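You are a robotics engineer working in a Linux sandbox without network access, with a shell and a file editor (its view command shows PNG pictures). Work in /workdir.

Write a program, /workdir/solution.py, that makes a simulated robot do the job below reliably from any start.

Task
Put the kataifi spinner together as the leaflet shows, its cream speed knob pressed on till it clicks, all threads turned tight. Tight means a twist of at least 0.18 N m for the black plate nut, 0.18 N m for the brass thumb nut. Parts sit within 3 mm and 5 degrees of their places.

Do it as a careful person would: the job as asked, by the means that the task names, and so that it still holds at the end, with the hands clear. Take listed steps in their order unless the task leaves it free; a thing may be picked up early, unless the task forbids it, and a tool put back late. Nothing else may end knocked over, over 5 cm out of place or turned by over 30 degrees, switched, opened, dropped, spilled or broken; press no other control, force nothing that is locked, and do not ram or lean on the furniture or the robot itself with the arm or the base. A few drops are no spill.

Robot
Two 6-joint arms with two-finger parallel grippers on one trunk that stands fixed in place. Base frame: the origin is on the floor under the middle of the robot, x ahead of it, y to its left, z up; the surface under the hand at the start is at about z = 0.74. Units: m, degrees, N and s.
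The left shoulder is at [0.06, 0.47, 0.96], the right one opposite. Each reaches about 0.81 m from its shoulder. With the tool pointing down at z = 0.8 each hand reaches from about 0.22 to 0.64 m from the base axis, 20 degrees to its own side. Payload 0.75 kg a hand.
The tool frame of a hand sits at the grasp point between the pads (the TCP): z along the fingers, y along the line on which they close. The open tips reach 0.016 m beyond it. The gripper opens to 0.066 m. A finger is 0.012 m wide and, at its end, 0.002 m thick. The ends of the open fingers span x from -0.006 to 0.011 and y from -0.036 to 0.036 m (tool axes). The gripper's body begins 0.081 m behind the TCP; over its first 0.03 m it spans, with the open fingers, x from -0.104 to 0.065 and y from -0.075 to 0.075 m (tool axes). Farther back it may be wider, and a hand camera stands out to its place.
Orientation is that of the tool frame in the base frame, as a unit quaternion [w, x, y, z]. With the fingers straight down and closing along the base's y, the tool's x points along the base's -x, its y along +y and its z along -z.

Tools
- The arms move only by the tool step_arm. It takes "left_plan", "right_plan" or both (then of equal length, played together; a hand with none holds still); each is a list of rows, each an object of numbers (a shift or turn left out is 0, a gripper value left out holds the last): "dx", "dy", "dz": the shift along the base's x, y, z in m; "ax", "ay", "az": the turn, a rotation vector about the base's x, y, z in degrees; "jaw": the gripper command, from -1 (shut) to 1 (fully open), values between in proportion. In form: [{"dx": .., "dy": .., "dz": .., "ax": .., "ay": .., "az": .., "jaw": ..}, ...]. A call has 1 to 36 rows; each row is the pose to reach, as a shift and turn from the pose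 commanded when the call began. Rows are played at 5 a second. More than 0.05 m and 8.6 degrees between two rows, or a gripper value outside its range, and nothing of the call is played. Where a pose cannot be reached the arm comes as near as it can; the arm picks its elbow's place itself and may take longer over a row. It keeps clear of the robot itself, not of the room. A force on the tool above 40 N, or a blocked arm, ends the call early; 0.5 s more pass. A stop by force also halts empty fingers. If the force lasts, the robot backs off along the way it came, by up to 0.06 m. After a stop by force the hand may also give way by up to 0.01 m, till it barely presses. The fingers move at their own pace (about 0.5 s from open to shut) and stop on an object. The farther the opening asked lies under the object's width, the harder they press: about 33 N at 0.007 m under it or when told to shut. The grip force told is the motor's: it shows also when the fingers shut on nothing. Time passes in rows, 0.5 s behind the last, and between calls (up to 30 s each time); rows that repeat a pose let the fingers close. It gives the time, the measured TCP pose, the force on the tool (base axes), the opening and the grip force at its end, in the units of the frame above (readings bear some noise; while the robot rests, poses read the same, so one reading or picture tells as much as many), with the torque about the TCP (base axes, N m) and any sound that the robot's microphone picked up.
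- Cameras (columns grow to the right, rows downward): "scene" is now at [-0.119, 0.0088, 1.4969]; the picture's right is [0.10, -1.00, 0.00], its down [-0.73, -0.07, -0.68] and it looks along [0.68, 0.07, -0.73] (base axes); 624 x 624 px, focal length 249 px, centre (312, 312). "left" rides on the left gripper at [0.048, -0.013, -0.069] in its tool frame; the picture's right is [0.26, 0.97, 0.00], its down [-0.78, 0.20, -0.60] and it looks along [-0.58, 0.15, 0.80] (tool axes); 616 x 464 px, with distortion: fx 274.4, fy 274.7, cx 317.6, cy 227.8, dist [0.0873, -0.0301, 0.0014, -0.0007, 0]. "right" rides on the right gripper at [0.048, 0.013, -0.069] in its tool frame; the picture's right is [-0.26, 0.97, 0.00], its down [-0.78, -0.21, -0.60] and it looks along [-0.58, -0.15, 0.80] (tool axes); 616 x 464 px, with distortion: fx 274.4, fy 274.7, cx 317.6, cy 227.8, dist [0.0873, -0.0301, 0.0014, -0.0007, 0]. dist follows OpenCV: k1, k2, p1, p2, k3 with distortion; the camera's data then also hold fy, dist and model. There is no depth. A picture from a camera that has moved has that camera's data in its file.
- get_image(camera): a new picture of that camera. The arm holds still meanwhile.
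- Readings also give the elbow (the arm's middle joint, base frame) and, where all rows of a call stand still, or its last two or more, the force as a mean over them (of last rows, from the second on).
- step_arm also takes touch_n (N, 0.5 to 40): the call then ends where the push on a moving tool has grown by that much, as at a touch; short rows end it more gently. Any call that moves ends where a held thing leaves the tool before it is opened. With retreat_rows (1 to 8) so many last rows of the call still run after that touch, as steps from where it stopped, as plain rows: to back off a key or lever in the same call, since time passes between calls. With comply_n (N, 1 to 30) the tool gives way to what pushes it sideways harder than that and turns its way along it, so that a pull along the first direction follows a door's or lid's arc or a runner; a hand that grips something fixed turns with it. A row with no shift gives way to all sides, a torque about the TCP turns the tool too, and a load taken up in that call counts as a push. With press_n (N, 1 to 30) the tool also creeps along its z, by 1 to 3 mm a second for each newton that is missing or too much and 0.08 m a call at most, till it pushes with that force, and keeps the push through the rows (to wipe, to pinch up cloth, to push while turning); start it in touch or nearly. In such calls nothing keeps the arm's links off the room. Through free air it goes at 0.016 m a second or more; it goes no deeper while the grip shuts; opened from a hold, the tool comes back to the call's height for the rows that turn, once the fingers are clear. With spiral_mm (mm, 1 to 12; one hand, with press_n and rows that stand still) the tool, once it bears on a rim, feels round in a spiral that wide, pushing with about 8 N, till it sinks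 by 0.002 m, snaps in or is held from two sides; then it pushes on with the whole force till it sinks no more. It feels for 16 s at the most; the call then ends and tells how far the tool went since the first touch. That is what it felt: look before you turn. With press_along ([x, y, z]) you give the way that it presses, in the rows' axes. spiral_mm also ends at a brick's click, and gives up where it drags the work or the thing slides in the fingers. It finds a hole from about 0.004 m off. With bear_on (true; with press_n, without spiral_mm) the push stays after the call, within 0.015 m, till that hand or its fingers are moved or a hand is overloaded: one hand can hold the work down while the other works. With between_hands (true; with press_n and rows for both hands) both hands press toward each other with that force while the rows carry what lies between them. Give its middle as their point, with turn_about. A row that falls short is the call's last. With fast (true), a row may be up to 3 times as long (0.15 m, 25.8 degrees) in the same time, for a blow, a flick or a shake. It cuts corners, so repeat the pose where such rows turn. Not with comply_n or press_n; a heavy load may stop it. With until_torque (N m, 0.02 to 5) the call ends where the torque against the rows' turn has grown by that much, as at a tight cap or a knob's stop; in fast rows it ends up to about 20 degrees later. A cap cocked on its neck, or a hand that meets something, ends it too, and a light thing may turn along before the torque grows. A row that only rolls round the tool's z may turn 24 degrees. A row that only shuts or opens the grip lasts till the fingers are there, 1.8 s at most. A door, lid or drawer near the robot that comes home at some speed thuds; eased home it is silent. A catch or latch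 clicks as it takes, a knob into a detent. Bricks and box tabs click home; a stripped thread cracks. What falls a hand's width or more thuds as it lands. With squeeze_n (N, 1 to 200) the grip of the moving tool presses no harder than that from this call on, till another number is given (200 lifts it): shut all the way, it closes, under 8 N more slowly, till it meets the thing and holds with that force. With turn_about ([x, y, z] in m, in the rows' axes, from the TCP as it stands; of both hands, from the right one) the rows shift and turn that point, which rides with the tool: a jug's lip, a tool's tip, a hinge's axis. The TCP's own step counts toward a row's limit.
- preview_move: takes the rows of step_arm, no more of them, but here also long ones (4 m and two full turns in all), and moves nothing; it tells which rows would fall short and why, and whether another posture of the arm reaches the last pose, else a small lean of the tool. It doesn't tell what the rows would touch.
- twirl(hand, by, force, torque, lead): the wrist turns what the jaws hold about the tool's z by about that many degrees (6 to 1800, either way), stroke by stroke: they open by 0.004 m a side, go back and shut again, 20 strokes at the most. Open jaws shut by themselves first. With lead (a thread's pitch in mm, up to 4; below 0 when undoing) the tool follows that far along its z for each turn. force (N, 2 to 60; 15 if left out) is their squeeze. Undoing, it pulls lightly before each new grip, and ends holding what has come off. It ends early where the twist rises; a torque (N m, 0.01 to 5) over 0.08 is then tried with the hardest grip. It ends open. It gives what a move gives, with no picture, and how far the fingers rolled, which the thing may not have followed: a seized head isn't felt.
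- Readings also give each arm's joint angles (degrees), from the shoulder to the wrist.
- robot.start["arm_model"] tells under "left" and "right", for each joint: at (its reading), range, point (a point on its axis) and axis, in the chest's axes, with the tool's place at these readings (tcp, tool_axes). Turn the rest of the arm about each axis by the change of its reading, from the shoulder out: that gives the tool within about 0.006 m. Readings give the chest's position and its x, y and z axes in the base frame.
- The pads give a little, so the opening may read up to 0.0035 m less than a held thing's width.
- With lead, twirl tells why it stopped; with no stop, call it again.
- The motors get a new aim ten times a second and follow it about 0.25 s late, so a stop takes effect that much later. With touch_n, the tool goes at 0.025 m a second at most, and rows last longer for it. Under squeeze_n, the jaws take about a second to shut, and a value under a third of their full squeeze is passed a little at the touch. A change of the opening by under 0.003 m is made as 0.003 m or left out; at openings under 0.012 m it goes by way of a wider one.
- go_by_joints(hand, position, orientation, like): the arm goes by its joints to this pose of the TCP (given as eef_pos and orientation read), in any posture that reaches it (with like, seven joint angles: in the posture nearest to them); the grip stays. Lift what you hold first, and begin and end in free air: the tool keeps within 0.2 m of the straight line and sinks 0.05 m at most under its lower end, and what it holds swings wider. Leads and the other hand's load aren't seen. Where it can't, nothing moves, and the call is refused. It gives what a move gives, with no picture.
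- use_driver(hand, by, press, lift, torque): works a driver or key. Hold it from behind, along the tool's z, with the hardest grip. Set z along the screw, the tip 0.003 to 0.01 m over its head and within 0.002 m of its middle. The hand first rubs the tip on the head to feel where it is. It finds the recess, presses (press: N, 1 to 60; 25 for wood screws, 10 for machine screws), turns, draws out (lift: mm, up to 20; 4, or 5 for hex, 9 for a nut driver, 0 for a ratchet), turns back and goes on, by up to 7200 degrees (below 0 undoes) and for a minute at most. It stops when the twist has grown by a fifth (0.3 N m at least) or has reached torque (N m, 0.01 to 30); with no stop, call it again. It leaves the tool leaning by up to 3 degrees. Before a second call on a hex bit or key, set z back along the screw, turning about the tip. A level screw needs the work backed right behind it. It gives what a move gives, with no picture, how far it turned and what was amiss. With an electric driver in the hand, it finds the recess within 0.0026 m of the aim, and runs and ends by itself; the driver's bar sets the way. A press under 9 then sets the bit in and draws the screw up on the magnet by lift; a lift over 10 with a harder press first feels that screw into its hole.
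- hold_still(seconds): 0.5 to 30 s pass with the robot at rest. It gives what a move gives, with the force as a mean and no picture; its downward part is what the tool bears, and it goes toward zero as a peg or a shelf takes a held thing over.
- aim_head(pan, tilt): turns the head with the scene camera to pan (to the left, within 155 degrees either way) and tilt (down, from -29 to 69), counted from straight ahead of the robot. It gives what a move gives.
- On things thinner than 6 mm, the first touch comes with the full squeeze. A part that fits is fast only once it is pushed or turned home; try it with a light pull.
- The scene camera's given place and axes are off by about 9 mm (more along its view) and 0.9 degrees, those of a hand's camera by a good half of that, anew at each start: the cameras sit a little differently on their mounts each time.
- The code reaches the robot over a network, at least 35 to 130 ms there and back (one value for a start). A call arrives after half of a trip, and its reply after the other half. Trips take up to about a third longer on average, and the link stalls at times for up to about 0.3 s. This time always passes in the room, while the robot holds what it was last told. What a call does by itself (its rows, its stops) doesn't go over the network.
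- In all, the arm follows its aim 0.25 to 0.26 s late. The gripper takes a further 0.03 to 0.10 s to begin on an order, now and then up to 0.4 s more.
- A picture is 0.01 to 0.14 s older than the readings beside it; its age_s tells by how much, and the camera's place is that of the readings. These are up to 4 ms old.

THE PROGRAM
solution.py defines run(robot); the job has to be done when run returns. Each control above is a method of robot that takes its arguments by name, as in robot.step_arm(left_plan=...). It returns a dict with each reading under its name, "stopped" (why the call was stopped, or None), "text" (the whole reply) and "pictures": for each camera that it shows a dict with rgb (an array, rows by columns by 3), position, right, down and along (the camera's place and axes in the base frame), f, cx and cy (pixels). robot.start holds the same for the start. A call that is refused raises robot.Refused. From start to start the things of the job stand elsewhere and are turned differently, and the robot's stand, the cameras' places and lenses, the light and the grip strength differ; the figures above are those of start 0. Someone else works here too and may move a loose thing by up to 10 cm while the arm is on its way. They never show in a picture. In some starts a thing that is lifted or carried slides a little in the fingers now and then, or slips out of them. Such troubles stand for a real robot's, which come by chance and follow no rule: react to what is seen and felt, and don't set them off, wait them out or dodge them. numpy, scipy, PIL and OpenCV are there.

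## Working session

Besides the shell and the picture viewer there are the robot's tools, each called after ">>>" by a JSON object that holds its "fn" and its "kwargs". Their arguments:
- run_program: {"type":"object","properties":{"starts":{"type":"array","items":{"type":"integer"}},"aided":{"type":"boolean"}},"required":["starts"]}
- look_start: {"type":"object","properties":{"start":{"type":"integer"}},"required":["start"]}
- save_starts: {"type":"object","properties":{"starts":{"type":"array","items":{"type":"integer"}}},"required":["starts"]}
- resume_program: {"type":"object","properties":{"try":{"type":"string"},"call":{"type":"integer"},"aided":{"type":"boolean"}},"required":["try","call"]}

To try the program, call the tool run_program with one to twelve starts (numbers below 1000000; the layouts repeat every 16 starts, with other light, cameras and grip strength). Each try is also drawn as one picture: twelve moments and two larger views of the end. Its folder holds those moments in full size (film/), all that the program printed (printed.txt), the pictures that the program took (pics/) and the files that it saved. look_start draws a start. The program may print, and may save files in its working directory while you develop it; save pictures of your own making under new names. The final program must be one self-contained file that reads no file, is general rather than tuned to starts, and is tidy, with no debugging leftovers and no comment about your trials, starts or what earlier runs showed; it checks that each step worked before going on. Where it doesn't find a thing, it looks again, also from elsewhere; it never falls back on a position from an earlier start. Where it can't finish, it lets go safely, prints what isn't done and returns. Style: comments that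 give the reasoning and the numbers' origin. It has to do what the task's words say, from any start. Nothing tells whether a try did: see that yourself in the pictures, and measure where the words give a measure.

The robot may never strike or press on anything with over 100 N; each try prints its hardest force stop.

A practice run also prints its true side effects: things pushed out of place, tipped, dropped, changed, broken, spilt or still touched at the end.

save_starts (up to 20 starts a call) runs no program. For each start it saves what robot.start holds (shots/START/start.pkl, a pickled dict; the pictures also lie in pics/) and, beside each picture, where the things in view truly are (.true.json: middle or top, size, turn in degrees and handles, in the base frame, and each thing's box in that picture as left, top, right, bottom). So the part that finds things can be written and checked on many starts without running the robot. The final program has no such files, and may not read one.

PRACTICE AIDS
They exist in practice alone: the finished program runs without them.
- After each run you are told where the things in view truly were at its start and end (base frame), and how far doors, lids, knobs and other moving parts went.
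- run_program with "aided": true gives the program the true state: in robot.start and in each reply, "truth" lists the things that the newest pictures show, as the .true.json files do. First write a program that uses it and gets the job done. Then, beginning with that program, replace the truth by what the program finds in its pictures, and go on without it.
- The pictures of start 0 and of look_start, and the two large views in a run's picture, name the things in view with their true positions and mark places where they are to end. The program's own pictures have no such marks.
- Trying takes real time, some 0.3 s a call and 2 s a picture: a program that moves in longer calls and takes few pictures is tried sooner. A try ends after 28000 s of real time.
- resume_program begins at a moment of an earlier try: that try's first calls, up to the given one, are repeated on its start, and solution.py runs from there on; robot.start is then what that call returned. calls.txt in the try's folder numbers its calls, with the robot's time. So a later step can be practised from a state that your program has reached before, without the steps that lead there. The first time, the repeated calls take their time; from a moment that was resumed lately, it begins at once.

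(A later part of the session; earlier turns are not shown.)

```bash
cd /workdir; cat src/j_job.py
```

```text
# ----------------------------------------------------------------------------
# The job
# ----------------------------------------------------------------------------

# The leaflet's steps: the kind of part, its seats in the base's frame, the height at which
# it first meets what it goes on or into, and how far it then stands proud of its seat (mm).
STEPS = [
    ("hub", [(0, 0, BASE_TOP)], SPINDLE_TOP, 0),
    ("plate", [(0, 0, 64)], SPINDLE_TOP, 0),
    ("plate nut", [(0, 0, 86)], SPINDLE_TOP, 7),
    ("sleeve", [(x, 0, BASE_TOP) for x in POSTS], POST_TOP, 0),
    ("bar", [(0, 0, 112)], POST_TOP, 0),
    ("nozzle", [(x, 0, 122 - NOZZLE_NECK) for x in NOZZLE_HOLES], 122, 0),
    ("hopper", [(0, 0, 122)], POST_TOP, 0),
    ("thumb nut", [(x, 0, 136) for x in POSTS], POST_TOP, 7),
    ("lid", [(0, 0, 172)], 178, 0),
    ("knob", [(*SHAFT, 53)], SHAFT_TOP, 2),
]
PATIENCE = 10  # the failures within one step after which the job is given up
MISHAPS = (Trouble, ValueError, IndexError)  # the last two from a fit or a choice that has nothing to go by
PITCH = 1.25 * MM  # M8
# N m: the 0.18 asked, and room for the joints' friction in the reading. The pads of a weak
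# grip slip at about 0.25, so the last strokes, which only confirm the twist, ask for less.
TIGHT, SNUG = 0.3, 0.21
TURN_PLAY = 9  # mm by which the jaws open between strokes
EXTRA_MOVE = 5  # what a second move costs, in the units of strain
Move = collections.namedtuple("Move", "cost hand part targets", defaults=(None,) * 3)


def distance(a, b):
    """The gap between two parts, up to 0.2 m."""
    return min(Obstacles([(p.shape, p.pose)]).clearance(q.pose, q.shape.skin, 0.2, False)[0]
               for p, q in ((a, b), (b, a)))


class Job(Mover):
    def open_seats(self, kind, seats, entry, proud):
        taken = [part.berth.seat for part in self.parts if part.kind == kind and part.fitted]
        return [Berth(kind, self.on_base(*seat), (entry - seat[2]) * MM, seat=seat, proud=proud * MM)
                for seat in seats if seat not in taken]

    def bridges(self):
        """Poses in which the plate lies across the gap between the base and the rack."""
        piers = [part for part in self.parts
                 if part.kind in ("base", "rack") or (part.kind == "nozzle" and part.pose[2, 2] > 0.7)]
        points = np.concatenate([apply(part.pose, part.shape.skin) for part in piers])
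        for offset in [(x, y) for x in (-0.135, -0.15) for y in (-0.06, -0.03, 0, 0.03, 0.06)]:
            centre = self.base.pose[:2, 3] + offset
            N, d = hull(points[norm(points[:, :2] - centre) < 0.1])
            N, d = N[N[:, 2] > 0.1], d[N[:, 2] > 0.1]
            # It rests on the face of their hull that lies under its middle, if that is so for 12 mm around.
            heights = (d - (centre + 0.012 * circle(8)[:, :2]) @ N[:, :2].T) / N[:, 2]
            k = heights.mean(0).argmin()
            if angle(N[k], Z) < 9 and (heights[:, k] - heights.min(1)).max() < 0.5 * MM:
                T = pose([*centre, heights[:, k].mean()], turn(np.degrees(np.cross(Z, N[k]))))
                yield from (T @ spin(yaw * Z) for yaw in (0, 30, 60))

    def handy_spots(self, part, step):
        """Poses on the bare table, at turns step apart, near five places that the hands reach well."""
        yaws, places = range(0, 360, step), ((0.4, 0.27), (0.33, 0.1), (0.33, 0), (0.33, -0.1), (0.4, -0.27))
        for margin in (0.045, 0.03, 0.015):
            spots = self.clear_spots(part, yaws, margin)
            if len(spots):
                return np.concatenate([spots[np.argsort(norm(spots[:, :2, 3] - place))[:len(yaws)]]
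                                       for place in places])
        return spots

    def uprights(self, part):
        """Berths that bring a fallen part upright. A long one is only rolled until it topples that way."""
        if part.kind not in LONG:
            return [Berth(part.kind, T, how="fallen") for T in self.handy_spots(part, 360)]
        tilt = angle(part.pose[:3, 2], Z)
        # It is let go a little above the table, which leaves room for the finger under it.
        rests = [raised(rolled(part.kind, max(tilt - by, 0)), 5 * MM) for by in ((65, 55) if tilt < 160 else (55, 45))]
        return [Berth(part.kind, T @ rest, how="fallen") for T in self.handy_spots(part, 15) for rest in rests]

    def stands(self, part):
        """Places where a part can be set down to be taken anew, by the other hand if need be."""
        kind, racks = part.kind, [rack.pose for rack in self.loose("rack")]
        if kind == "plate":
            berths = [Berth(kind, T) for T in self.bridges()]
        elif kind == "nozzle":
            berths = [Berth(kind, T) for T in self.handy_spots(part, 45)]
        elif part.fallen and kind != "rack":
            rest = rolled(kind, angle(part.pose[:3, 2], Z)) if kind in LONG else RESTS[kind][1][2]
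            berths = [Berth(kind, T @ rest, how="fallen") for T in self.handy_spots(part, 45)]
        else:
            xs = (-50, -25, 0, 25, 50) if HOLDS[kind][2] == 180 else (-72, -36, 0, 36, 72)
            ys = (0, -8, 8) if HOLDS[kind][2] == 180 else (0,)
            places = [rack @ pose(np.array([x, y, RACK_TOP]) * MM) for rack in racks for x in xs for y in ys]
            deck = 70 if any(other.kind == "plate" and other.fitted for other in self.parts) else BASE_TOP
            if not any(other.kind == "bar" and other.fitted for other in self.parts):
                places += [self.on_base(x, y, deck) for x in (-45, 0, 45) for y in (-65, 65)]
            berths = [Berth(kind, T) for T in places]
        others = self.obstacles(without=part)
        return [berth for berth in berths
                if others.clearance(raised(berth.pose, 6 * MM), part.shape.skin, table=False)[0] > 4 * MM]

    def direct(self, parts, targets, limit=np.inf):
        """The cheapest single move of one of the parts to one of the targets."""
        best = Move(limit)
        for part in parts if targets else ():
            for hand in self.hands:
                cost = self.plan(hand, part, self.resting(part), targets, best.cost).cost
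                if cost < best.cost:
                    best = Move(cost, hand, part, targets)
        return best

    def relay(self, parts, seats, limit):
        """The cheapest move to a stand, counting the move from there to a seat."""
        best = Move(limit)
        for part in parts if limit > EXTRA_MOVE else ():
            for stand in self.stands(part):
                plans = [self.plan(hand, part, stand, seats, best.cost - EXTRA_MOVE) for hand in self.hands]
                rest = EXTRA_MOVE + min(plan.cost for plan in plans)
                move = self.direct([part], [stand], best.cost - rest) if rest < best.cost else Move(np.inf)
                if move.part:
                    best = move._replace(cost=move.cost + rest)
        return best

    def put_aside(self, other, parts):
        """A move that takes a part well away from the given ones: onto the table, or else onto the rack."""
        if any(part.middle[2] > other.top[2] - 0.012 and distance(part, other) < 3 * MM
               for part in self.parts[1:] if part is not other):
            return Move(np.inf)  # something lies on it
        wanted = Obstacles([(part.shape, pose(k * self.off_the_wall(part)) @ part.pose)
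                            for part in parts for k in (0, 1)])
        least = max(NEAR, wanted.clearance(other.pose, other.shape.skin, 0.2, False)[0] + 0.025)
        yaws = np.r_[-90:91:30, -8, 8] + yaw_of(other.pose)
        if other.kind == "rack":
            yaws = np.r_[-60:61:30, -8, 8] + yaw_of(other.pose if self.rack_home is None else self.rack_home)
        for margin in (0.06, 0.04, 0.025, 0.01, None):
            if margin:
                spots = self.clear_spots(other, yaws, margin)
                berths = [Berth(other.kind, T) for T in spots[self.rng.permutation(len(spots))[:150]]]
            else:
                berths = [stand for stand in self.stands(other)
                          if other.kind != "rack" and stand.pose[2, 3] < TABLE + 0.04]
            berths = [berth for berth in berths
                      if wanted.clearance(berth.pose, other.shape.skin, 0.2, False)[0] > least]
            move = self.direct([other], berths, 12)
            if move.part:
                break
        return move

    def make_room(self, parts, seats, limit):
        """The cheapest move that takes a loose neighbour out of the way of one of the parts."""
        best, others = Move(limit), [other for other in self.parts[1:] if not other.fitted and limit > EXTRA_MOVE]
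        gaps = {other: {part: distance(part, other) for part in parts if part is not other} for other in others}
        for other in sorted(others, key=lambda other: min(gaps[other].values(), default=1)):
            near = [part for part, gap in gaps[other].items() if gap < NEAR * min(1 + self.failures / 2, 3)]
            if near:
                index = self.parts.index(other)
                self.parts.remove(other)
                then = self.direct(near, seats, best.cost - EXTRA_MOVE)
                then = min(then, self.relay(near, seats, then.cost), key=lambda move: move.cost)
                self.parts.insert(index, other)
                # If no one neighbour is to blame, the nearest is taken away, for several may be.
                if then.part or best.cost == np.inf:
                    move = self.put_aside(other, near)
                    if move.part:
                        best = move._replace(cost=min(then.cost, 100) + EXTRA_MOVE)
        return best

    def awkwardly(self, parts, seats, limit):
        """If there is no other move, one that takes a nozzle or a long part to a clear spot by a poorer grip."""
        for part in parts if limit == np.inf and parts[0].kind in ("nozzle", *LONG) else ():
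            if not part.fallen and any(distance(part, other) < NEAR for other in self.parts if other is not part):
                spots = self.handy_spots(part, 15 if part.kind in LONG else 45)
                move = self.direct([part], [Berth(part.kind, T, how="awkward") for T in spots])
                if move.part:
                    return move
        return Move(limit)

    def choose(self, parts, seats):
        """The best next move toward getting one of the parts onto one of the seats."""
        best = Move(np.inf)
        for way in (self.direct, self.relay, self.make_room, self.awkwardly):
            move = way(parts, seats, best.cost)
            best = move if move.part else best
        dbg("choose", parts[0].kind, round(best.cost, 1), best.part and (best.hand.name, best.part.kind, "direct" if best.targets is seats else "aside"))
        return best

    def bring(self, parts, seats):
        """Makes that move; if there is none, it pushes one of the parts to where it has more room."""
        usable = [part for part in parts if not part.fallen]
        parts, seats = (usable, seats) if usable else (parts[:1], self.uprights(parts[0]))
        move = self.choose(parts, seats) if seats else Move(np.inf)
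        if move.part:
            self.pick(move.hand, move.part, move.targets)
            self.put(move.hand, move.targets)
            return
        # What was set down, or hangs in the rack, has room enough.
        need = {part: norm(self.off_the_wall(part)) + 0.002 * self.failures * self.rng.random()
                for part in parts if part.berth is None and part.kind != "rack" and not self.resting(part).entry}
        if not need:
            raise Trouble(f"found no way to move the {parts[0].kind}")
        self.shove(max(need, key=need.get))
        raise Trouble(f"the {parts[0].kind} first had to be pushed to where there is room")

    def widest_stroke(self, hand, nut):
        """The worth of a hand's best stroke about a nut's axis, and the tool's poses along it."""
        poses, costs, _ = (a[np.abs(np.array(LEANS) - 15) <= 35] for a in grips(nut.kind))
        tools = np.array([self.on_base(*nut.berth.seat) @ spin(-a * Z) for a in range(0, 360, 10)])[:, None] @ poses
        q = hand.arm.inverse(tools)
        good = (strain(q) < 3) & (strain(hand.arm.inverse(raised(tools, 0.025))) < np.inf)
        fingers, body = gripper_skin(hand.name, (HOLDS[nut.kind][0] + TURN_PLAY) * MM)
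        around = self.obstacles(without=nut)
        if good.any():
            clear = raised(tools[good], 2 * MM)
            good[good] = ((around.clearance(clear, body, 0.01) > 6 * MM)
                          & (around.clearance(clear, fingers, 0.005) > 1.5 * MM))
        links = good & np.roll(good, -1, 0) & (np.abs(np.roll(q, -1, 0) - q).max(-1) < 22)
        best = (-np.inf, None)
        for k, cost in enumerate(costs):
            for first in np.flatnonzero(links[:, k] & ~np.roll(links[:, k], 1)):
                n = min(np.roll(links[:, k], -first).argmin(), 24)
                best = max(best, (n - 3 * cost, np.roll(tools[:, k], -first, 0)[:n + 1]), key=lambda pair: pair[0])
        return best

    def tighten(self, nut):
        """Turns a nut down, stroke by stroke, until two strokes running end at the twist asked."""
        (_, tools), hand = max(((self.widest_stroke(hand, nut), hand) for hand in self.hands), key=lambda x: x[0][0])
        if tools is None or len(tools) < 4:
            raise Trouble(f"cannot get round the {nut.kind}")
        arm, wide = hand.arm, (HOLDS[nut.kind][0] + TURN_PLAY) * MM
        dbg("tighten", nut.kind, hand.name, len(tools) * 10 - 10, "lean", round(angle(tools[0][:3, 2], -Z)))
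        height = (nut.pose - self.on_base(*nut.berth.seat))[2, 3]
        arm.set_opening(wide)
        self.travel(hand, arm.inverse(raised(tools[0], height + 0.022)))
        arm.descend(raised(tools[0], height + 1 * MM), 2 * MM)
        # The thread may take a turn to catch.
        turned, stops, due = 0, 0, 360 * (max(height, 0) / PITCH + 1)
        while stops < 2 and turned < due + 800:
            path = arm.inverse(raised(tools, max(height - PITCH * turned / 360, 0) + 1 * MM))
            if turned or stops:
                back = arm.inverse(raised(tools[done::-1], max(height - PITCH * turned / 360, 0) + 4 * MM))
                arm.follow(back[1::2] if done > 2 else back, 2.4)
                for _ in range(3):
                    arm.step(path[0], learn=False)
                    if norm((arm.tool - tools[0])[:2, 3]) < 2 * MM:
                        break
            arm.set_opening(0)
            if not gripping(arm, HOLDS[nut.kind][0]):
                raise Trouble(f"the {nut.kind} did not come between the fingers")
            # A light push helps the thread to catch within the first turn and a half.
            push = dict(press_n=3, press_along=[0, 0, -1]) if turned < 540 and height > 3 * MM else {}
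            if stops or turned > due:
                stopped = arm.follow(path[1:7], 0.5, until_torque=SNUG)
            else:
                stopped = arm.follow(path[1:], until_torque=TIGHT, **push)
            arm.command = None if push else arm.command
            done = norm(path - arm.joints).argmin()
            dbg("      stroke", turned, done, arm.opening, arm.reading("torque")[2], bool(stopped))
            arm.set_opening(wide)
            if stopped and "torque" not in stopped:
                raise Trouble(stopped)
            turned, stops = turned + 10 * done, (1 + stops * (done <= 3)) * bool(stopped)
        arm.slide(raised(arm.tool, 0.025))
        self.find_base(hand)  # which stands loose, and may have turned along
        if not self.is_down(hand, nut, HOME) or stops < 2:
            raise Trouble(f"the {nut.kind} is not yet down and tight")

    def press_home(self, knob):
        """Presses on the knob's top with the tips of the shut fingers, ever harder until it clicks."""
        tips, body = gripper_skin("left", 0)
        tools = np.array([pose(R=lean_tool(azimuth, lean))
                          for lean in range(-40, 41, 5) for azimuth in range(0, 360, 15)])
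        # The tips touch with their middle, or, if they lean, with their lower edge.
        touch = np.array([[2.8 - 4.9 * np.sign(tool[2, 0].round(3)), 0, 16] for tool in tools]) * MM
        tools[:, :3, 3] = knob.top - np.einsum("kij,kj->ki", tools[:, :3, :3], touch)
        room = self.obstacles(without=knob).clearance(tools, np.r_[tips, body], 0.015)
        costs = np.where(room > 6 * MM, 3 * ramp(room, 0.015, 0.006) + 10 * (1 + tools[:, 2, 2]), np.inf)
        stages = np.array([raised(tools, 0.03), tools])
        costs = np.array([costs + strain(hand.arm.inverse(stages)).max(0) for hand in self.hands])
        if costs.min() == np.inf:
            raise Trouble("cannot get at the knob")
        hand, tool = self.hands[costs.argmin() // len(tools)], tools[costs.argmin() % len(tools)]
        arm = hand.arm
        dbg("press_home", hand.name, round(costs.min(), 1), "lean", round(angle(tool[:3, 2], -Z)), arm.inverse(tool).round())
        arm.set_opening(0)
        self.travel(hand, arm.inverse(raised(tool, 0.03)))
        lead = np.zeros(3)
        for force in (17, 21, 25, 30):  # push fits take 6 to 30 N
            arm.descend(pose(lead + 3 * MM * Z) @ tool, 1.5 * MM)
            arm.press(3)
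            dbg("      touch", mmdeg(change(inv(tool) @ arm.tool)), arm.reading("force"))
            arm.press(force, 0.012, firm=True)
            dbg("      press", force, mmdeg(change(inv(tool) @ arm.tool)), arm.reading("force"))
            # Pushed off its middle, the knob jams; so the next push allows for how the tips have crept.
            lead = np.clip(lead - apply(arm.tool, 0.016 * Z) + apply(tool, 0.016 * Z), -5 * MM, 5 * MM) * [1, 1, 0]
            arm.slide(raised(tool, 0.016))
            if self.clicked():
                break
        if not self.is_down(hand, knob, HOME) or not self.clicked():
            raise Trouble("the knob has not clicked home")

    def clicked(self):
        return "snap" in self.link.heard or "click" in self.link.heard

    def finish(self, part):
        """Sees that a part which was put on its seat is home, and makes it fast if it has to be."""
        hand = self.nearest_hand(part)
        if not self.is_down(hand, part, part.berth.proud + HOME):
            seat, part.berth = part.berth, Berth(part.kind, part.berth.pose, part.berth.entry)
            self.pick(hand, part, [seat])
            self.put(hand, [seat])
            raise Trouble(f"the {part.kind} had not gone home")
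        if part.kind.endswith("nut"):
            self.tighten(part)
        if part.kind == "knob":
            self.press_home(part)
        part.fast = True

    def strays(self):
        """The rack, if it was moved out of the way and is not yet well within the 5 cm and 30 degrees allowed."""
        offs = [(rack, inv(self.rack_home) @ rack.pose) for rack in self.loose("rack") if self.rack_home is not None]
        return [rack for rack, off in offs if norm(off[:3, 3]) > 0.025 or 10 < angle(off[:3, 0], X) < 170]

    def put_back(self):
        """Takes the rack back, unless that has to wait till a part in its way is used; tells whether it did."""
        for rack in self.strays() if self.failures < PATIENCE - 3 else ():
            # Its ends look alike, but it is never turned as far as a right angle.
            home = self.rack_home @ spin(180 * Z * (self.rack_home[:3, 0] @ rack.pose[:3, 0] < 0))
            homes = np.array([pose([x, y, 0]) @ home for x in (0, -0.008, 0.008) for y in (0, -0.01, 0.01)])
            gaps = self.obstacles(without=rack).clearance(raised(homes, 5 * MM), rack.shape.skin, 0.008, False)
            if gaps.max() > 4 * MM:
                self.bring([rack], [Berth(rack.kind, homes[gaps.argmax()])])
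                self.inspect(self.nearest_hand(rack), rack)
                return True
        return False

    def find_seated(self, seats):
        """Looks whether a missing part has slipped out of the fingers onto one of these seats."""
        losses = list(self.lost), dict(self.last_known)
        for berth in seats:
            part = Part(berth.kind, berth.pose)
            if self.missing(part.kind) > 0:
                part.berth = berth
                self.parts.append(part)
                with contextlib.suppress(Trouble):
                    self.is_down(self.nearest_hand(part), part, berth.entry)
        self.lost, self.last_known = losses

    def advance(self, kind, *seating):
        """Makes the next move of a step; tells whether there was one to make."""
        unfinished = [part for part in self.parts if part.kind == kind and part.fitted and not part.fast]
        seats = self.open_seats(kind, *seating)
        if self.lost:
            self.find_seated([seat for seat in seats if norm(seat.pose[:2, 3] - self.lost).min() < 0.03])
            self.search()
        elif seats and not self.loose(kind) and not unfinished:
            self.find_seated(seats)
            self.search(everywhere=True)
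            if self.missing(kind) == len(seats):
                self.failures += 3
                raise Trouble(f"cannot find the {kind}")
        elif unfinished:
            self.finish(unfinished[0])
        elif seats:
            self.bring(self.loose(kind), seats)
        else:
            return self.put_back()
        return True

    def do_step(self, step):
        self.failures, self.link.heard, upset = 0, [], False
        for _ in range(40 + 6 * len(step[1])):
            try:
                if upset:
                    self.recover()
                    upset = False
                if not self.advance(*step):
                    return
                dbg(snap="after " + step[0])
            except MISHAPS as trouble:
                self.failures, upset = self.failures + 1, True
                dbg("TROUBLE", trouble, "" if isinstance(trouble, Trouble) else _tb.format_exc(), snap="trouble")
                if self.failures > PATIENCE:
                    raise
                print(f"Trying again: {trouble}.")
        raise Trouble(f"getting nowhere with the {step[0]}")

    def stand_down(self):
        """Ends with both hands empty and away from the work, and the rack in its place."""
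        for self.failures in range(6):
            with contextlib.suppress(*MISHAPS):
                self.recover()
                if self.failures < 3:
                    self.search()
                    self.put_back()
                for hand in self.hands:
                    self.go(hand, hand.parked)
                return


def run(robot):
    job, steps = Job(robot), list(STEPS)
    try:
        job.survey()
        job.search(everywhere=True)
        while steps:
            job.do_step(steps[0])
            steps.pop(0)
        print("Done: the spinner is put together.")
    except MISHAPS as trouble:
        print(f"Not done: {', '.join(step[0] for step in steps)} ({trouble}).")
    if job.surveyed:
        job.stand_down()
        if job.strays():
            print("Not done: the rack is not back in its place.")
```

```bash
cd /workdir; awk '$2>860 && $2<1150' runs/037_start152/calls.txt | awk '{printf "%s:%s:%s ", $1,$2,substr($4,1,3)} END{print ""}'; ls runs/037_start152/pics/*.png | wc -l; ls runs/037_start152/pics/*.png | sed 's/.*\///' | sed -n 70,125p | tr '\n' ' '; cat runs/037_start152/pics/090_*.json | head -30
```

```text
473:860.4:go_ 474:860.5:get 475:869.7:ste 476:870.5:go_ 477:873.4:ste 478:874.2:go_ 479:874.3:get 480:875.2:ste 481:878.4:ste 482:879.1:go_ 483:879.2:get 484:880.8:ste 485:881.6:go_ 486:882.4:go_ 487:883.1:go_ 488:883.9:go_ 489:885.4:ste 490:887.2:ste 491:887.2:get 492:891.0:ste 493:891.8:go_ 494:891.8:get 495:892.9:go_ 496:893.7:go_ 497:894.5:go_ 498:895.2:go_ 499:896.0:go_ 500:897.8:ste 501:897.9:get 502:900.0:ste 503:900.7:go_ 504:901.9:ste 505:905.4:ste 506:908.4:ste 507:909.2:go_ 508:909.2:get 509:910.5:ste 510:913.3:ste 511:914.1:go_ 512:914.2:get 513:915.6:ste 514:916.3:go_ 515:917.1:go_ 516:917.9:go_ 517:918.7:go_ 518:920.6:ste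 519:922.1:ste 520:922.2:get 521:930.1:ste 522:932.3:ste 523:933.0:go_ 524:933.1:get 525:934.1:ste 526:934.9:go_ 527:935.6:go_ 528:936.4:go_ 529:937.2:go_ 530:939.0:ste 531:939.0:get 532:940.9:ste 533:941.6:go_ 534:942.8:ste 535:947.6:ste 536:951.6:ste 537:952.4:go_ 538:952.4:get 539:956.0:ste 540:961.2:ste 541:965.3:ste 542:966.1:go_ 543:967.9:ste 544:969.7:ste 545:970.5:go_ 546:972.6:ste 547:976.6:ste 548:977.6:ste 549:978.4:go_ 550:978.4:get 551:981.9:ste 552:983.3:ste 553:984.1:go_ 554:985.9:ste 555:987.7:ste 556:988.5:go_ 557:990.6:ste 558:994.8:ste 559:996.3:ste 560:997.0:go_ 561:997.1:get 562:1000.7:ste 563:1002.1:ste 564:1002.9:go_ 565:1004.7:ste 566:1005.5:go_ 567:1006.2:go_ 568:1007.0:go_ 569:1007.8:go_ 570:1014.2:ste 571:1016.2:ste 572:1017.1:ste 573:1017.9:go_ 574:1019.1:ste 575:1019.2:get 576:1020.7:ste 577:1021.5:go_ 578:1021.5:get 579:1023.2:ste 580:1024.0:go_ 581:1024.1:get 582:1025.3:ste 583:1026.1:go_ 584:1026.2:get 585:1028.6:ste 586:1029.4:go_ 587:1029.5:get 588:1030.3:ste 589:1030.3:get 590:1033.0:ste 591:1033.8:go_ 592:1033.8:get 593:1035.7:ste 594:1036.4:go_ 595:1036.5:get 596:1039.7:ste 597:1040.5:go_ 598:1040.5:get 599:1041.6:ste 600:1044.5:ste 601:1045.3:go_ 602:1045.3:get 603:1046.5:ste 604:1047.3:go_ 605:1048.1:go_ 606:1048.9:go_ 607:1049.7:go_ 608:1051.1:ste 609:1052.5:ste 610:1052.5:get 611:1061.2:ste 612:1062.5:ste 613:1063.3:go_ 614:1063.3:get 615:1064.4:go_ 616:1065.2:go_ 617:1066.0:go_ 618:1066.8:go_ 619:1067.5:go_ 620:1067.6:get 621:1069.5:ste 622:1070.7:ste 623:1076.4:ste 624:1077.2:go_ 625:1082.0:ste 626:1084.6:ste 627:1085.3:go_ 628:1085.4:get 629:1086.5:ste 630:1090.9:ste 631:1091.7:go_ 632:1091.7:get 633:1092.7:ste 634:1093.5:go_ 635:1094.3:go_ 636:1095.1:go_ 637:1095.9:go_ 638:1097.3:ste 639:1098.9:ste 640:1099.0:get 641:1102.8:ste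 642:1103.6:go_ 643:1103.7:get 644:1104.8:go_ 645:1105.6:go_ 646:1106.4:go_ 647:1107.1:go_ 648:1108.9:ste 649:1109.7:go_ 650:1110.5:go_ 651:1111.3:go_ 652:1112.0:go_ 653:1112.8:go_ 654:1113.6:go_ 655:1117.8:ste 656:1121.1:ste 657:1123.7:ste 658:1141.7:ste 659:1141.7:get 660:1143.8:ste 661:1144.6:go_ 662:1146.4:ste 663:1147.8:ste 664:1149.4:ste 
224
134_left.png 1351_left.png 1364_left.png 1370_left.png 137_left.png 140_left.png 142_right.png 1461_left.png 1465_left.png 1471_right.png 1476_right.png 1484_right.png 1488_right.png 148_right.png 1495_right.png 1503_left.png 1507_left.png 1515_left.png 1518_left.png 151_right.png 1526_left.png 1533_left.png 1536_left.png 1543_right.png 1547_right.png 154_right.png 1555_right.png 1558_right.png 1566_right.png 1573_right.png 158_right.png 1590_right.png 161_right.png 164_right.png 167_right.png 174_left.png 177_left.png 181_left.png 186_left.png 195_left.png 198_left.png 207_left.png 214_left.png 218_left.png 222_left.png 225_left.png 229_left.png 232_left.png 235_left.png 238_left.png 240_right.png 243_left.png 247_left.png 250_left.png 254_left.png 263_left.png cat: 'runs/037_start152/pics/090_*.json': No such file or directory
```

```bash
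cd /workdir; cat src/i_job.py
```

```text
# ----------------------------------------------------------------------------
# Taking a part from one place to another
# ----------------------------------------------------------------------------

PICK_PLAYS = (16, 8, 4)  # mm by which the jaws are wider than a part: as a rule, and in tight room
PLACE_PLAYS = (8, 5)
PADS = pose([0.0028, 0, 0.009])  # about where the pads bear on a part
NEAR = 0.035  # the room that a finger needs beside a part, with a tall neighbour
HOME = 2.2 * MM  # the 3 mm asked, less what a measurement may be off
Plan = collections.namedtuple("Plan", "cost place grip width opening", defaults=(None,) * 4)


def gripping(arm, width):
    """Whether the shut jaws stand at this width; the pads give by up to 3.5 mm."""
    return -4 < arm.opening / MM - width < 1.5


def ends(part):
    """The points of a long part's underside by which it has to be guided; of a round one, the middle."""
    return np.outer([-0.45, 0.45], X) * np.ptp(part.shape.skin[:, 0]) * (HOLDS[part.kind][2] == 180)


def cocked(part, seat):
    """The poses in which a long part has gone down on its seat by one end, or one side, only."""
    entry = part.berth.entry
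    tilts = np.degrees(entry / (0.9 * np.ptp(part.shape.skin, axis=0)))
    return [raised(seat, entry / 2) @ spin(k * tilt * axis)
            for tilt, axis in zip(tilts, (Y, X)) for k in (-1, 1) if tilt < 10]


class Mover(Bench):
    failures = 0  # in the present step

    def on_base(self, x, y, z):
        return self.base.pose @ pose(np.array([x, y, z]) * MM)

    def nearest_hand(self, part):
        return min(self.hands, key=lambda hand: norm(hand.arm.tool[:3, 3] - part.middle))

    def resting(self, part):
        """The berth from which a part is taken: it has to rise off any peg, and above its neighbours."""
        if part.berth is not None and not part.fallen:
            height = apply(part.pose, ends(part))[:, 2].min() - part.berth.pose[2, 3]
            return Berth(part.kind, part.pose, max(part.berth.entry - height, 0))
        if part.kind == "nozzle" and part.pose[2, 2] > 0.7:
            return Berth(part.kind, part.pose, NOZZLE_NECK * MM)
        return Berth(part.kind, part.pose, 0, 0.018 + min(np.ptp(apply(part.pose, part.shape.skin)[:, 2]), 0.03))

    def plan(self, hand, part, source, targets, limit=np.inf):
        """The best grip for taking part from source to one of the targets."""
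        poses, costs, widths = grips(part.kind, targets[0].how)
        # After a failure, chance has a say, so that the same is not tried over and over.
        costs = costs + min(self.failures, 3) * np.random.default_rng(self.failures).random(len(costs))
        around = self.obstacles(without=part)
        with_part = self.obstacles(without=part)
        with_part.groups += Obstacles([(part.shape, source.pose)]).groups
        pick = Reach(hand, [source], poses, widths, with_part, PICK_PLAYS)
        if not pick.cost.min() < limit:
            return Plan(np.inf)
        cost, k, places = cheapest([pick, Reach(hand, targets, poses, widths, around, PLACE_PLAYS)], costs, limit)
        if k is None:
            return Plan(cost)
        return Plan(cost, pick.places[places[0]], poses[k], widths[k], pick.opening[places[0], k])

    def look_at(self, hand, part, slant):
        """A picture of a part from close by, about slant degrees off the vertical."""
        if hand.arm.opening < 0.06 and self.is_clear(hand):  # open fingers hide less
            hand.arm.set_opening(FULL_OPENING)
        size = np.ptp(part.shape.skin, axis=0).max()
        q, tools = vantages(hand.eye, part.middle, [0.14 + 0.35 * size, 0.18 + 0.35 * size], (0, 12, 24, 36, 48))
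        cameras = (tools @ hand.eye.mount)[:, :3, 3]
        offset = cameras - part.middle
        costs = 300 * norm(offset) + 80 * np.abs(norm(unit(offset)[:, :2]) - np.sin(np.radians(slant)))
        costs += 0.15 * norm((q - hand.arm.joints) * EFFORT) + 5 * strain(q)
        costs += 10 * self.failures * self.rng.random(len(q))
        if slant:  # such a look is a check, and tells nothing new from where the camera is
            costs += 40 * (norm(cameras - (hand.arm.tool @ hand.eye.mount)[:3, 3]) < 0.05)
        others = [other for other in self.parts if other is not part and not overlap(part, other)]
        costs += 50 * crosses(part.middle, cameras, [solid for other in others for solid in other.solids])
        view = self.look_from(hand, q, tools, costs)
        if view is None:
            raise Trouble(f"cannot get a look at the {part.kind}")
        return view

    def find_base(self, hand):
        """Looks at the base itself, of which a view of a part on it may show too little to tell a shift."""
        self.follow_base(self.look_at(hand, self.base, 25))

    def is_clear(self, hand):
        """Whether the jaws can open all the way where they are."""
        fingers = np.concatenate([gripper_skin(hand.name, opening)[0] for opening in (0.02, 0.04, FULL_OPENING)])
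        return self.obstacles().clearance(hand.arm.tool, fingers)[0] > 5 * MM

    def inspect(self, hand, part):
        """Notes exactly where a part lies, and whether its neighbours are still where they were."""
        view = self.look_at(hand, part, 0)
        self.confirm(part, view, 5)
        if part.kind in CAPS and abs(part.pose[2, 2]) > 0.9 and shows_bore(part, view) != part.fallen:
            part.pose = part.pose @ pose(2 * part.shape.middle) @ spin(180 * Y)
            raise Trouble(f"the {part.kind} is the other way up")
        if HOLDS[part.kind][2] == 90 and not part.fallen:
            part.pose = part.pose @ spin((square_turn(part, view) - yaw_of(part.pose)) * Z)
            self.confirm(part, view, 1)
        self.recheck([view])
        if self.lost:
            raise Trouble(f"something near the {part.kind} has been moved")

    def examine(self, part, least):
        """Finds out from close by how a part lies that may have fallen; gives it up unless least of its edges fit."""
        hand, views = self.nearest_hand(part), []
        with contextlib.suppress(Trouble):
            for slant in (0, 35):
                views.append(self.look_at(hand, part, slant))
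        fit = fit_anyhow(part, views, self.hiding(part)) if views else None
        dbg("   EXAMINE", part.kind, [v.index for v in views], fit and (round(fit.share, 2), fit.count, "tilt", round(angle(fit.pose[:3, 2], Z)), apply(inv(self.base.pose) @ fit.pose, part.shape.middle) / MM), truth(part), note=fit and (views[-1].index, part.kind, inv(views[-1].tool) @ part.pose, inv(views[-1].tool) @ fit.pose))
        if fit and fit.share > 0.5:
            part.pose = fit.pose
        twins = [other for other in self.parts if other.kind == part.kind and other is not part]
        if (fit is None or fit.share < least or fit.count < 16
                or any(norm(part.middle - twin.middle) < 7 * MM for twin in twins)):
            self.parts.remove(part)

    def follow_hunches(self, views):
        """A part that leans on something fits no pose of rest, so stray patches of its colour get a closer look."""
        hunches = {kind: [(score, part) for under, deck in self.decks()
                          for score, part in suggestions(kind, views, *deck, True) if is_over(part, under)
                          and not any(overlap(part, other) for other in self.parts[1:] if other is not under)]
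                   for kind in RESTS if self.missing(kind) > 0}
        for kind in set(hunches) & set(LONG) & set(self.last_known):
            hunches[kind] += propped(kind, views, self.hiding(None), self.last_known[kind])
        known = ROBOT.solids + placed(LEAFLET.solids, self.leaflet) + self.hiding(None)
        for view in views:
            view.block(placed(known, inv(view.camera)))
        for kind, found in hunches.items():
            for floor in (0, 0.02, 0.05):
                found += suggestions(kind, views, *self.table(), TABLE + floor, True)
            # The nearer to where it was lost, the likelier: 0.1 m counts as a fifth of a full match.
            place = self.last_known.get(kind)
            found.sort(key=lambda pair: (0 if place is None else 2 * norm(pair[1].middle[:2] - place)) - pair[0])
            tried = []
            for score, part in found:
                if self.missing(kind) > 0 and len(tried) < 4 and all(norm(part.middle - p) > 0.04 for p in tried):
                    dbg("   hunch", kind, round(score, 2), part.middle)
                    tried.append(part.middle)
                    self.parts.append(part)
                    self.examine(part, 0.5)

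    def search(self, everywhere=False):
        """Looks for what is missing: around where it was, and if need be all over, at last from nearer."""
        low, high = self.table()
        areas = [(np.clip(p - 0.14, low, high - 0.1), np.clip(p + 0.14, low + 0.1, high), 2 * SHARP) for p in self.lost]
        seen = []
        for low, high, sharp in areas + [(low, high, SHARP)] + [(low, high, 2 * SHARP)] * everywhere:
            if any(self.missing(kind) > 0 for kind in RESTS):
                dbg("search", [kind for kind in RESTS if self.missing(kind) > 0], low, high, sharp)
                views = []
                self.scan(views, low, high, sharp)
                if views:
                    self.recheck(views)
                    known = len(self.parts)
                    self.find(views, low, high)
                    self.find_fallen(views)
                    for part in self.parts[known:]:
                        if part.kind != "rack" and (part.kind != "nozzle" or part.pose[2, 2] < 0.7):
                            self.examine(part, 0.3)
                seen += views
        if seen and any(self.missing(kind) > 0 for kind in RESTS):
            self.follow_hunches(seen)
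        self.lost, self.ghosts = [], []

    def confirm(self, part, view, shift):
        """Corrects a part's pose by one view, or gives the part up."""
        fit = fit_part(part, [view], self.hiding(part), shift, 3)
        dbg("   confirm", view.index, fit and (round(fit.share, 2), fit.count, mmdeg(change(inv(part.pose) @ fit.pose))))
        if fit is None or fit.total < 12:
            return
        if fit.share >= 0.35:
            part.pose = levelled(fit.pose, part.pose)
            return
        # It may have rolled or slid a little way when it was let go, or have come to lean on something.
        shifts = np.linspace(-0.014, 0.014, 5)
        guesses = [pose([x, y, 0]) @ part.pose for x in shifts for y in shifts]
        sighting = [(part.shape, view, view.camera, self.hiding(part))]
        fit = best_fit(guesses, resting_spread(part, [4, 4, 2], [2, 2, 6]), sighting, (12, 7, 4, 2))
        dbg("   farther", round(fit.share, 2), fit.count, mmdeg(change(inv(part.pose) @ fit.pose)))
        part.pose = fit.pose
        mistaken = any(overlap(part, twin) for twin in self.loose(part.kind) if twin is not part)
        if fit.share < 0.55 or fit.count < 12 or mistaken:
            self.lose(part)
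        raise Trouble(f"the {part.kind} is not where it was")

    def pick(self, hand, part, targets):
        arm = hand.arm
        self.inspect(hand, part)
        source = self.resting(part)
        _, place, grip, width, opening = self.plan(hand, part, source, targets)
        if grip is None:
            raise Trouble(f"no grip for the {part.kind}")
        part.pose, tool = place, place @ grip
        dbg("pick", part.kind, hand.name, round(_, 1), "lean", round(angle(tool[:3, 2], -Z)), "cam low" if tool[2, 0] < 0 else "cam high", arm.inverse(tool).round(), round(opening / MM))
        arm.set_opening(opening)
        self.travel(hand, arm.inverse(raised(standoff(tool), source.rise)))
        self.confirm(part, hand.eye.look(), 2)
        tool = part.pose @ grip
        arm.descend(standoff(tool), np.clip((opening - width * MM) / 3, 1.2 * MM, 2.5 * MM))
        if not np.allclose(standoff(tool), tool):
            arm.slide(tool, 0.1)
        arm.set_opening(0)
        dbg("   closed", arm.opening, arm.reading("grip_force"), mmdeg(change(inv(tool) @ arm.tool)))
        if not gripping(arm, width):
            self.lose(part)
            raise Trouble(f"the {part.kind} did not come between the fingers")
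        self.parts.remove(part)
        if part.kind == "rack" and self.rack_home is None:
            self.rack_home = part.pose
        part.berth = None
        hand.hold(part)
        hand.in_hand, hand.source, hand.width = inv(arm.tool) @ part.pose, source, width
        hand.in_hand[1, 3] -= (hand.in_hand @ grip @ PADS)[1, 3]  # the jaws centre it
        arm.slide(raised(arm.tool, source.rise), 0.35)
        self.see_in_hand(hand)

    def see_in_hand(self, hand):
        """Measures how the part sits. The pads fix all but a slide between them and a pivot about them."""
        part, held = hand.held, hand.in_hand
        if not gripping(hand.arm, hand.width):
            raise Trouble(f"the {part.kind} has slipped")
        view = hand.eye.look()
        carry = carry_over(inv(held) @ PADS)
        # A round part can also roll between the pads, which shows if it has a square hole.
        roll = spread_of(0, [0, 0, 3 * (HOLDS[part.kind][2] == 90)])
        tight, loose = (carry @ spread_of([s, 0.3, s], [0.5, s, 0.5]) @ carry.T + roll for s in (0.8, 2))
        search = [(part.shape, view, hand.eye.mount, placed(self.base.solids, inv(view.tool)))], (12, 8, 5, 3, 2)
        long = HOLDS[part.kind][2] >= 180

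        def worth(fit):
            # Parts slide downward. On a small one, a shift sideways is mostly a misjudged
            # distance from the camera, so each millimetre of it has to win an edge point.
            shift = view.tool[:3, :3] @ (apply(fit.pose @ inv(held), PADS[:3, 3]) - PADS[:3, 3])
            return fit.worth - (0 if long else 3 * norm(shift[:2]) / MM)

        fit = Fit(held, tight, *search)
        slides = [np.zeros(6)]
        if fit.share < 0.6:  # it may have slid farther than the first search reaches
            slides += list(self.rng.normal(0, [5 * MM, 0, 5 * MM, 0, np.radians(6), 0], (24, 6)))
        other = max((Fit(PADS @ nudge(x) @ inv(PADS) @ held, loose, *search) for x in slides), key=worth)
        if other.share < 0.55:  # or swung round; but so wide a search always finds some edges, so it has to find many
            swung = best_fit([PADS @ pose([x * MM, 0, z * MM]) @ spin(a * Y) @ inv(PADS) @ held
                              for a in range(-100, 101, 10) for x in (-6, 0, 6) for z in (0, 4)], loose, *search)
            other = swung if swung.share > 0.55 and swung.count >= 16 and swung.worth > other.worth + CHANCE else other
        if long and abs(held[1, 0]) < 0.5:
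            other = best_fit(lengthwise(other.pose), loose, *search)
        if worth(other) > worth(fit) + CHANCE:
            fit = other
        dbg("   in hand", view.index, round(fit.share, 2), fit.count, mmdeg(np.linalg.solve(carry, change(inv(held) @ fit.pose))), note=(view.index, part.kind, held, fit.pose))
        hand.in_doubt = fit.share <= 0.3
        hand.in_hand = held if hand.in_doubt else fit.pose
        return view

    def carry(self, hand, targets):
        """Takes what the hand holds to above the best of the targets; returns the pose to put it in."""
        for slack in (0, 4, 8):  # for a part that sits otherwise in the fingers than planned
            reach = Reach(hand, targets, inv(hand.in_hand)[None], [hand.width], self.obstacles(), PLACE_PLAYS, slack)
            _, k, places = cheapest([reach], np.zeros(1))
            if k is not None:
                break
        else:
            raise Trouble(f"cannot take the {hand.held.kind} to its place")
        i = places[0]
        self.travel(hand, hand.arm.inverse(raised(reach.tools[i, 0], reach.berths[i].rise)))
        return reach.berths[i], reach.places[i], reach.opening[i, 0]

    def lower(self, hand, berth, place, spiral):
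        """Lowers what the hand holds till it bears; tells how high its middle and its ends stay."""
        arm, part = hand.arm, hand.held
        holes = ends(part)

        def heights():
            dbg("      at", mmdeg(change(inv(place) @ arm.tool @ hand.in_hand)), arm.reading("force"))
            return (apply(arm.tool @ hand.in_hand, holes) - apply(place, holes))[:, 2]

        above = raised(place, berth.entry + 2.5 * MM) @ inv(hand.in_hand)
        # Pegs and holes have about 1.5 mm of play and chamfer between them.
        arm.descend(above, 0.9 * MM if berth.entry else 3 * MM, apply(hand.in_hand, holes))
        dbg(snap="over " + part.kind)
        # A press sets off with a lurch sideways, so the peg is entered in the same steady way first.
        for depth in (2.5 * MM, 5.5 * MM) if berth.entry > berth.proud + 3 * MM else ():
            arm.slide(raised(above, -depth), learn=False)
        left, stuck = heights().mean(), 0
        # The heights are good to 2 mm, and feeling round with a part that is home would drag the base along.
        while left > berth.proud + (3.5 if stuck else 1.5) * MM and stuck < (2 if berth.entry else 1):
            arm.press(5, spiral_mm=spiral) if stuck else arm.press(3, left - berth.proud)
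            before, left = left, heights().mean()
            # A plain press goes 80 mm at most; if it went less, the part is bearing on something.
            stuck = 0 if before - left > (2 * MM if stuck else 0.07) else stuck + 1
        self.see_in_hand(hand)
        return heights()

    def put(self, hand, targets):
        """Puts what the hand holds on the best of the targets, and lets go."""
        arm, part, base = hand.arm, hand.held, self.base.pose
        for attempt in range(4):
            planned = hand.in_hand
            berth, place, opening = self.carry(hand, targets)
            view = self.see_in_hand(hand)
            slid = change(inv(planned) @ hand.in_hand)
            if norm(slid[:3]) > 5 * MM or np.degrees(norm(slid[3:])) > 6:  # more than the plan leaves room for
                continue
            if berth.seat:
                self.follow_base(view, placed(part.shape.solids, view.tool @ hand.in_hand))
                place = self.base.pose @ inv(base) @ place
            left = self.lower(hand, berth, place, 3 + attempt)
            # Once it is well on its pegs it is let go, for a part that wedges in the fingers then slides home.
            # But the hand also sinks when a part has missed them and is swung round, or is dragged aside.
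            most = 6 * MM if not berth.entry or (part.kind in LONG and hand.in_doubt) else berth.entry - 8 * MM
            aside = norm((arm.tool @ hand.in_hand - place)[:2, 3]) * bool(berth.entry)
            if left.max() < max(berth.proud + 4 * MM, most) and aside < 8 * MM:
                break
            arm.slide(raised(arm.tool, max(berth.rise - left.min(), 0)))
        else:
            raise Trouble(f"the {part.kind} does not go into its place")
        twist = yaw_of(inv(place) @ arm.tool @ hand.in_hand)
        if HOLDS[part.kind][2] == 90 and berth.seat and 2 < abs(twist) < 8:  # a square hole has 5 degrees of play
            dbg("   untwist", twist)
            arm.slide(place @ spin(-twist * Z) @ inv(place) @ arm.tool)
            arm.press(3)
        part.pose = raised(place, berth.proud) if berth.entry else levelled(arm.tool @ hand.in_hand, place)
        part.berth = berth
        arm.set_opening(opening)
        hand.hold(None)
        self.parts.append(part)
        if berth.how == "fallen" and part.kind in LONG:  # it leans on a finger, and topples as that is drawn out
            self.lose(part)
            arm.slide(standoff(arm.tool), 0.1)
        arm.slide(raised(arm.tool, max(berth.rise - left.min(), 0.02)), 0.5)

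    def is_down(self, hand, part, most):
        """Whether a part stands on its seat, nowhere higher than most; gives it up if it is not near it."""
        yaw, found, seated = yaw_of(inv(self.base.pose) @ part.pose), [], False
        for slant in (36, 22, 48):  # bad news is checked from elsewhere
            if slant == 22 and not found:
                self.find_base(hand)
            view = self.look_at(hand, part, slant)
            seat = self.follow_base(view) @ flat(*np.array(part.berth.seat) * MM, yaw)
            sighting = [(part.shape, view, view.camera, self.hiding(part))]
            details = resting_spread(part, [0.6, 0.6, 4], 1.5), sighting, (8, 5, 3, 2)
            fit = max((Fit(raised(seat, height), *details) for height in np.arange(0, part.berth.entry + 0.003, 0.006)),
                      key=lambda fit: fit.share)
            if part.kind in LONG:
                fit, other = (best_fit(lengthwise(first.pose), *details)
                              for first in (fit, best_fit(cocked(part, seat), *details)))
                fit = other if other.worth > fit.worth + 2 * CHANCE else fit
            off = inv(seat) @ fit.pose
            dbg("   SEAT", part.kind, view.index, round(fit.share, 2), fit.count, mmdeg(change(off)), truth(part), note=(view.index, part.kind, inv(view.tool) @ seat, inv(view.tool) @ fit.pose))
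            if fit.share > 0.35 and (norm(off[:2, 3]) < 3 * MM or part.kind == "lid"):  # all else is on pegs
                found.append(change(off))
                off = nudge(np.median(found, 0))
                # Its ends are measured a millimetre less well than its middle.
                height = max(off[2, 3], apply(off, ends(part))[:, 2].max() - 1 * MM)
                seated = norm(off[:2, 3]) < 2.7 * MM and height < most and angle(off[:3, 2], Z) < 3.5
                on_pegs = off if part.kind in LONG and not seated else flat(0, 0, max(off[2, 3], 0))
                part.pose = self.on_base(*part.berth.seat) @ spin(yaw * Z) @ on_pegs
                if seated and len(found) > (part.kind == "lid"):  # whose tilt does not show from every side
                    break
        if not found:
            self.lose(part)
            raise Trouble(f"the {part.kind} is not on its seat")
        return seated

    def withdraw(self, hand):
        """Takes a hand straight up until it is clear, or as far as it can go."""
        tools = np.array([raised(hand.arm.tool, height) for height in np.arange(0, 0.14, 0.01)])
        tools = tools[:np.argmin(np.r_[within_limits(hand.arm.inverse(tools), -8), False])]
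        if len(tools) > 1:
            k = np.argmax(np.r_[self.obstacles().clearance(tools[:-1], hand.skin()) > 0.015, True])
            if k or not hand.held:
                hand.arm.slide(tools[max(k, 1)])

    def let_go(self, hand):
        """The last resort for a part that can be taken nowhere: lowers it until it bears, and opens."""
        arm = hand.arm
        for _ in range(5):
            height = arm.tool[2, 3]
            arm.press(3, 0.08)
            if height - arm.tool[2, 3] < 0.06:
                break
        arm.set_opening(min(arm.opening + 8 * MM, FULL_OPENING))

    def recover(self):
        """After a failure: gets both hands clear and empty, and notes a part that has slipped out."""
        for hand in self.hands:
            arm = hand.arm
            if hand.held and hand.source is None:
                self.let_go(hand)
            if hand.held and not gripping(arm, hand.width):
                dbg("   SLIPPED", hand.held.kind, arm.opening, arm.tool[:3, 3])
                self.note_loss(hand.held.kind, arm.tool[:2, 3])
                hand.hold(None)
            if not hand.held and arm.reading("grip_force") > 5:
                arm.set_opening(min(arm.opening + 8 * MM, FULL_OPENING))
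            if np.abs(arm.joints - hand.parked)[:3].max() > 5:
                self.withdraw(hand)
            if hand.held:
                part, source, hand.source = hand.held, hand.source, None
                self.see_in_hand(hand)
                spots = self.clear_spots(part, range(0, 360, 30), 0.03)
                spots = spots[np.argsort(norm(spots[:, :3, 3] - arm.tool[:3, 3]))[:60]]
                self.put(hand, [source] + [Berth(part.kind, T) for T in spots])
                self.find_base(hand)

    def off_the_wall(self, part):
        """The shift that gives a finger room between a part on the table and the base."""
        wall = Obstacles([(BASE_BOX, self.base.pose)])
        ways = np.array([X, Y, -X, -Y]) @ self.base.pose[:3, :3].T
        gaps = wall.clearance([pose(0.01 * way) @ part.pose for way in ways], part.shape.skin, 0.1, False) - 0.01
        needed = gaps.max() < NEAR - 5 * MM and part.middle[2] < TABLE + 0.04
        return needed * np.clip(NEAR - gaps.max(), 0.012, 0.03) * ways[gaps.argmax()]

    def pushes(self, part):
        """Shifts that would give a part more room, the best first. Small parts in its way are pushed along."""
        skin, wall, others = part.shape.skin, Obstacles([(BASE_BOX, self.base.pose)]), self.obstacles(without=part)
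        firm = Obstacles([(other.shape, other.pose) for other in self.parts
                          if other is not part and (other.fitted or other.kind in (*LONG, "base", "rack", "plate"))])
        yaws = yaw_of(self.base.pose) + np.arange(0, 360, 45)
        if part.kind in LONG:
            yaws = yaw_of(part.pose) + np.array([90, 270])
        found = []
        for yaw in yaws:
            shifts = np.outer(np.arange(4, 35, 3) * MM, turn(yaw * Z) @ X)
            poses = np.array([pose(shift + 2 * MM * Z) @ part.pose for shift in shifts])
            free = (firm.clearance(poses, skin, table=False) > 1 * MM) & (self.room_around(poses, skin) > 0.01)
            # Room beside the base counts most, for the base cannot be taken out of the way.
            worth = 2 * wall.clearance(poses, skin, NEAR + 5 * MM, False)
            worth += others.clearance(poses, skin, NEAR, False).clip(0) + 0.002 * self.failures * self.rng.random()
            found += sorted(zip(worth, shifts[np.logical_and.accumulate(free)]), key=lambda pair: pair[0])[-1:]
        return [shift for _, shift in sorted(found, key=lambda pair: -pair[0])]

    def pusher(self, part, shift):
        """A hand and the pose in which its shut fingers stand behind a part to push it by shift, or None."""
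        away, others, own = unit(shift), self.obstacles(without=part), Obstacles([(part.shape, part.pose)])
        # The hand leans the way that it pushes, so that the fingers' thick roots stay clear of what is behind them.
        azimuth, sideways = np.degrees(np.arctan2(away[1], away[0])), np.cross(Z, away)
        turns = np.array([spin((azimuth + a) * Z) @ spin(lean * Y) @ spin((roll - a) * Z) @ pose(R=DOWN)
                          for a in (-45, 0, 45) for lean in (5, 15, 22, 30) for roll in range(0, 360, 45)])
        tips = gripper_skin("left", 0)[0]
        turns[:, :2, 3] = part.middle[:2] - 0.016 * turns[:, :2, 2]
        turns[:, 2, 3] = part.middle[2] - 2.5 * MM - (turns[:, 2, :3] @ tips.T).min(1)
        # A long part that lies along a wall can still be swung out by an end that juts past it.
        asides = [0, -8, 8, -16, 16] + [-85, 85, -115, 115, -140, 140] * (part.kind in LONG)
        tools, costs = [], []
        for back, aside in ((back, aside) for back in np.arange(4, 42, 1.5) for aside in asides):
            some = pose((aside * sideways - back * away) * MM) @ turns
            # The tips may graze the part as they come down behind it, and they must meet it as they push.
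            gaps = np.minimum(others.clearance(some, tips, 0.004, False),
                              own.clearance(some, tips, 0.004, False) + 1.5 * MM)
            meets = own.clearance(pose(6 * MM * away) @ some, tips, 0.004, False) < -1 * MM
            tools.append(some[(gaps > MM) & meets])
            costs.append(8 * ramp(gaps, 0.004, 0.001)[(gaps > MM) & meets] + abs(aside) / 8)
        tools, costs = np.concatenate(tools), np.concatenate(costs)
        if not len(tools):
            return None
        stages = np.array([raised(tools, 0.06), tools, pose(shift) @ tools])
        costs = np.array([costs + strain(hand.arm.inverse(stages)).max(0) for hand in self.hands])
        costs += min(self.failures, 3) * self.rng.random(costs.shape)
        for k in np.argsort(costs, None)[:np.isfinite(costs).sum()]:
            hand, tool = self.hands[k // len(tools)], tools[k % len(tools)]
            way_down = [raised(tool, height) for height in (0, 0.01, 0.02, 0.04, 0.06)]
            if (others.clearance(way_down, tips, table=False).min() > MM
                    and others.clearance(way_down + [pose(shift) @ tool], gripper_skin(hand.name, 0)[1]).min() > 0.008):
                return hand, tool
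        return None

    def shove(self, part):
        """Pushes a part that the fingers cannot get round to where it has more room."""
        self.inspect(self.nearest_hand(part), part)
        for shift in self.pushes(part):
            shift = shift + 3 * MM * unit(shift)  # the gap behind it, and the arm's lag
            if found := self.pusher(part, shift):
                hand, tool = found
                dbg("shove", part.kind, hand.name, round(norm(shift), 3), (shift / MM).round(), hand.arm.inverse(tool).round(), (apply(inv(part.pose), apply(tool, 0.016 * Z)) / MM).round(1))
                hand.arm.set_opening(0)
                self.travel(hand, hand.arm.inverse(raised(tool, 0.06)))
                hand.arm.descend(tool, 1.2 * MM)
                self.lose(part)
                hand.arm.slide(pose(shift) @ tool, 0.1)
                hand.arm.slide(raised(hand.arm.tool, 0.06))
                return
        raise Trouble(f"cannot get at the {part.kind}")
```

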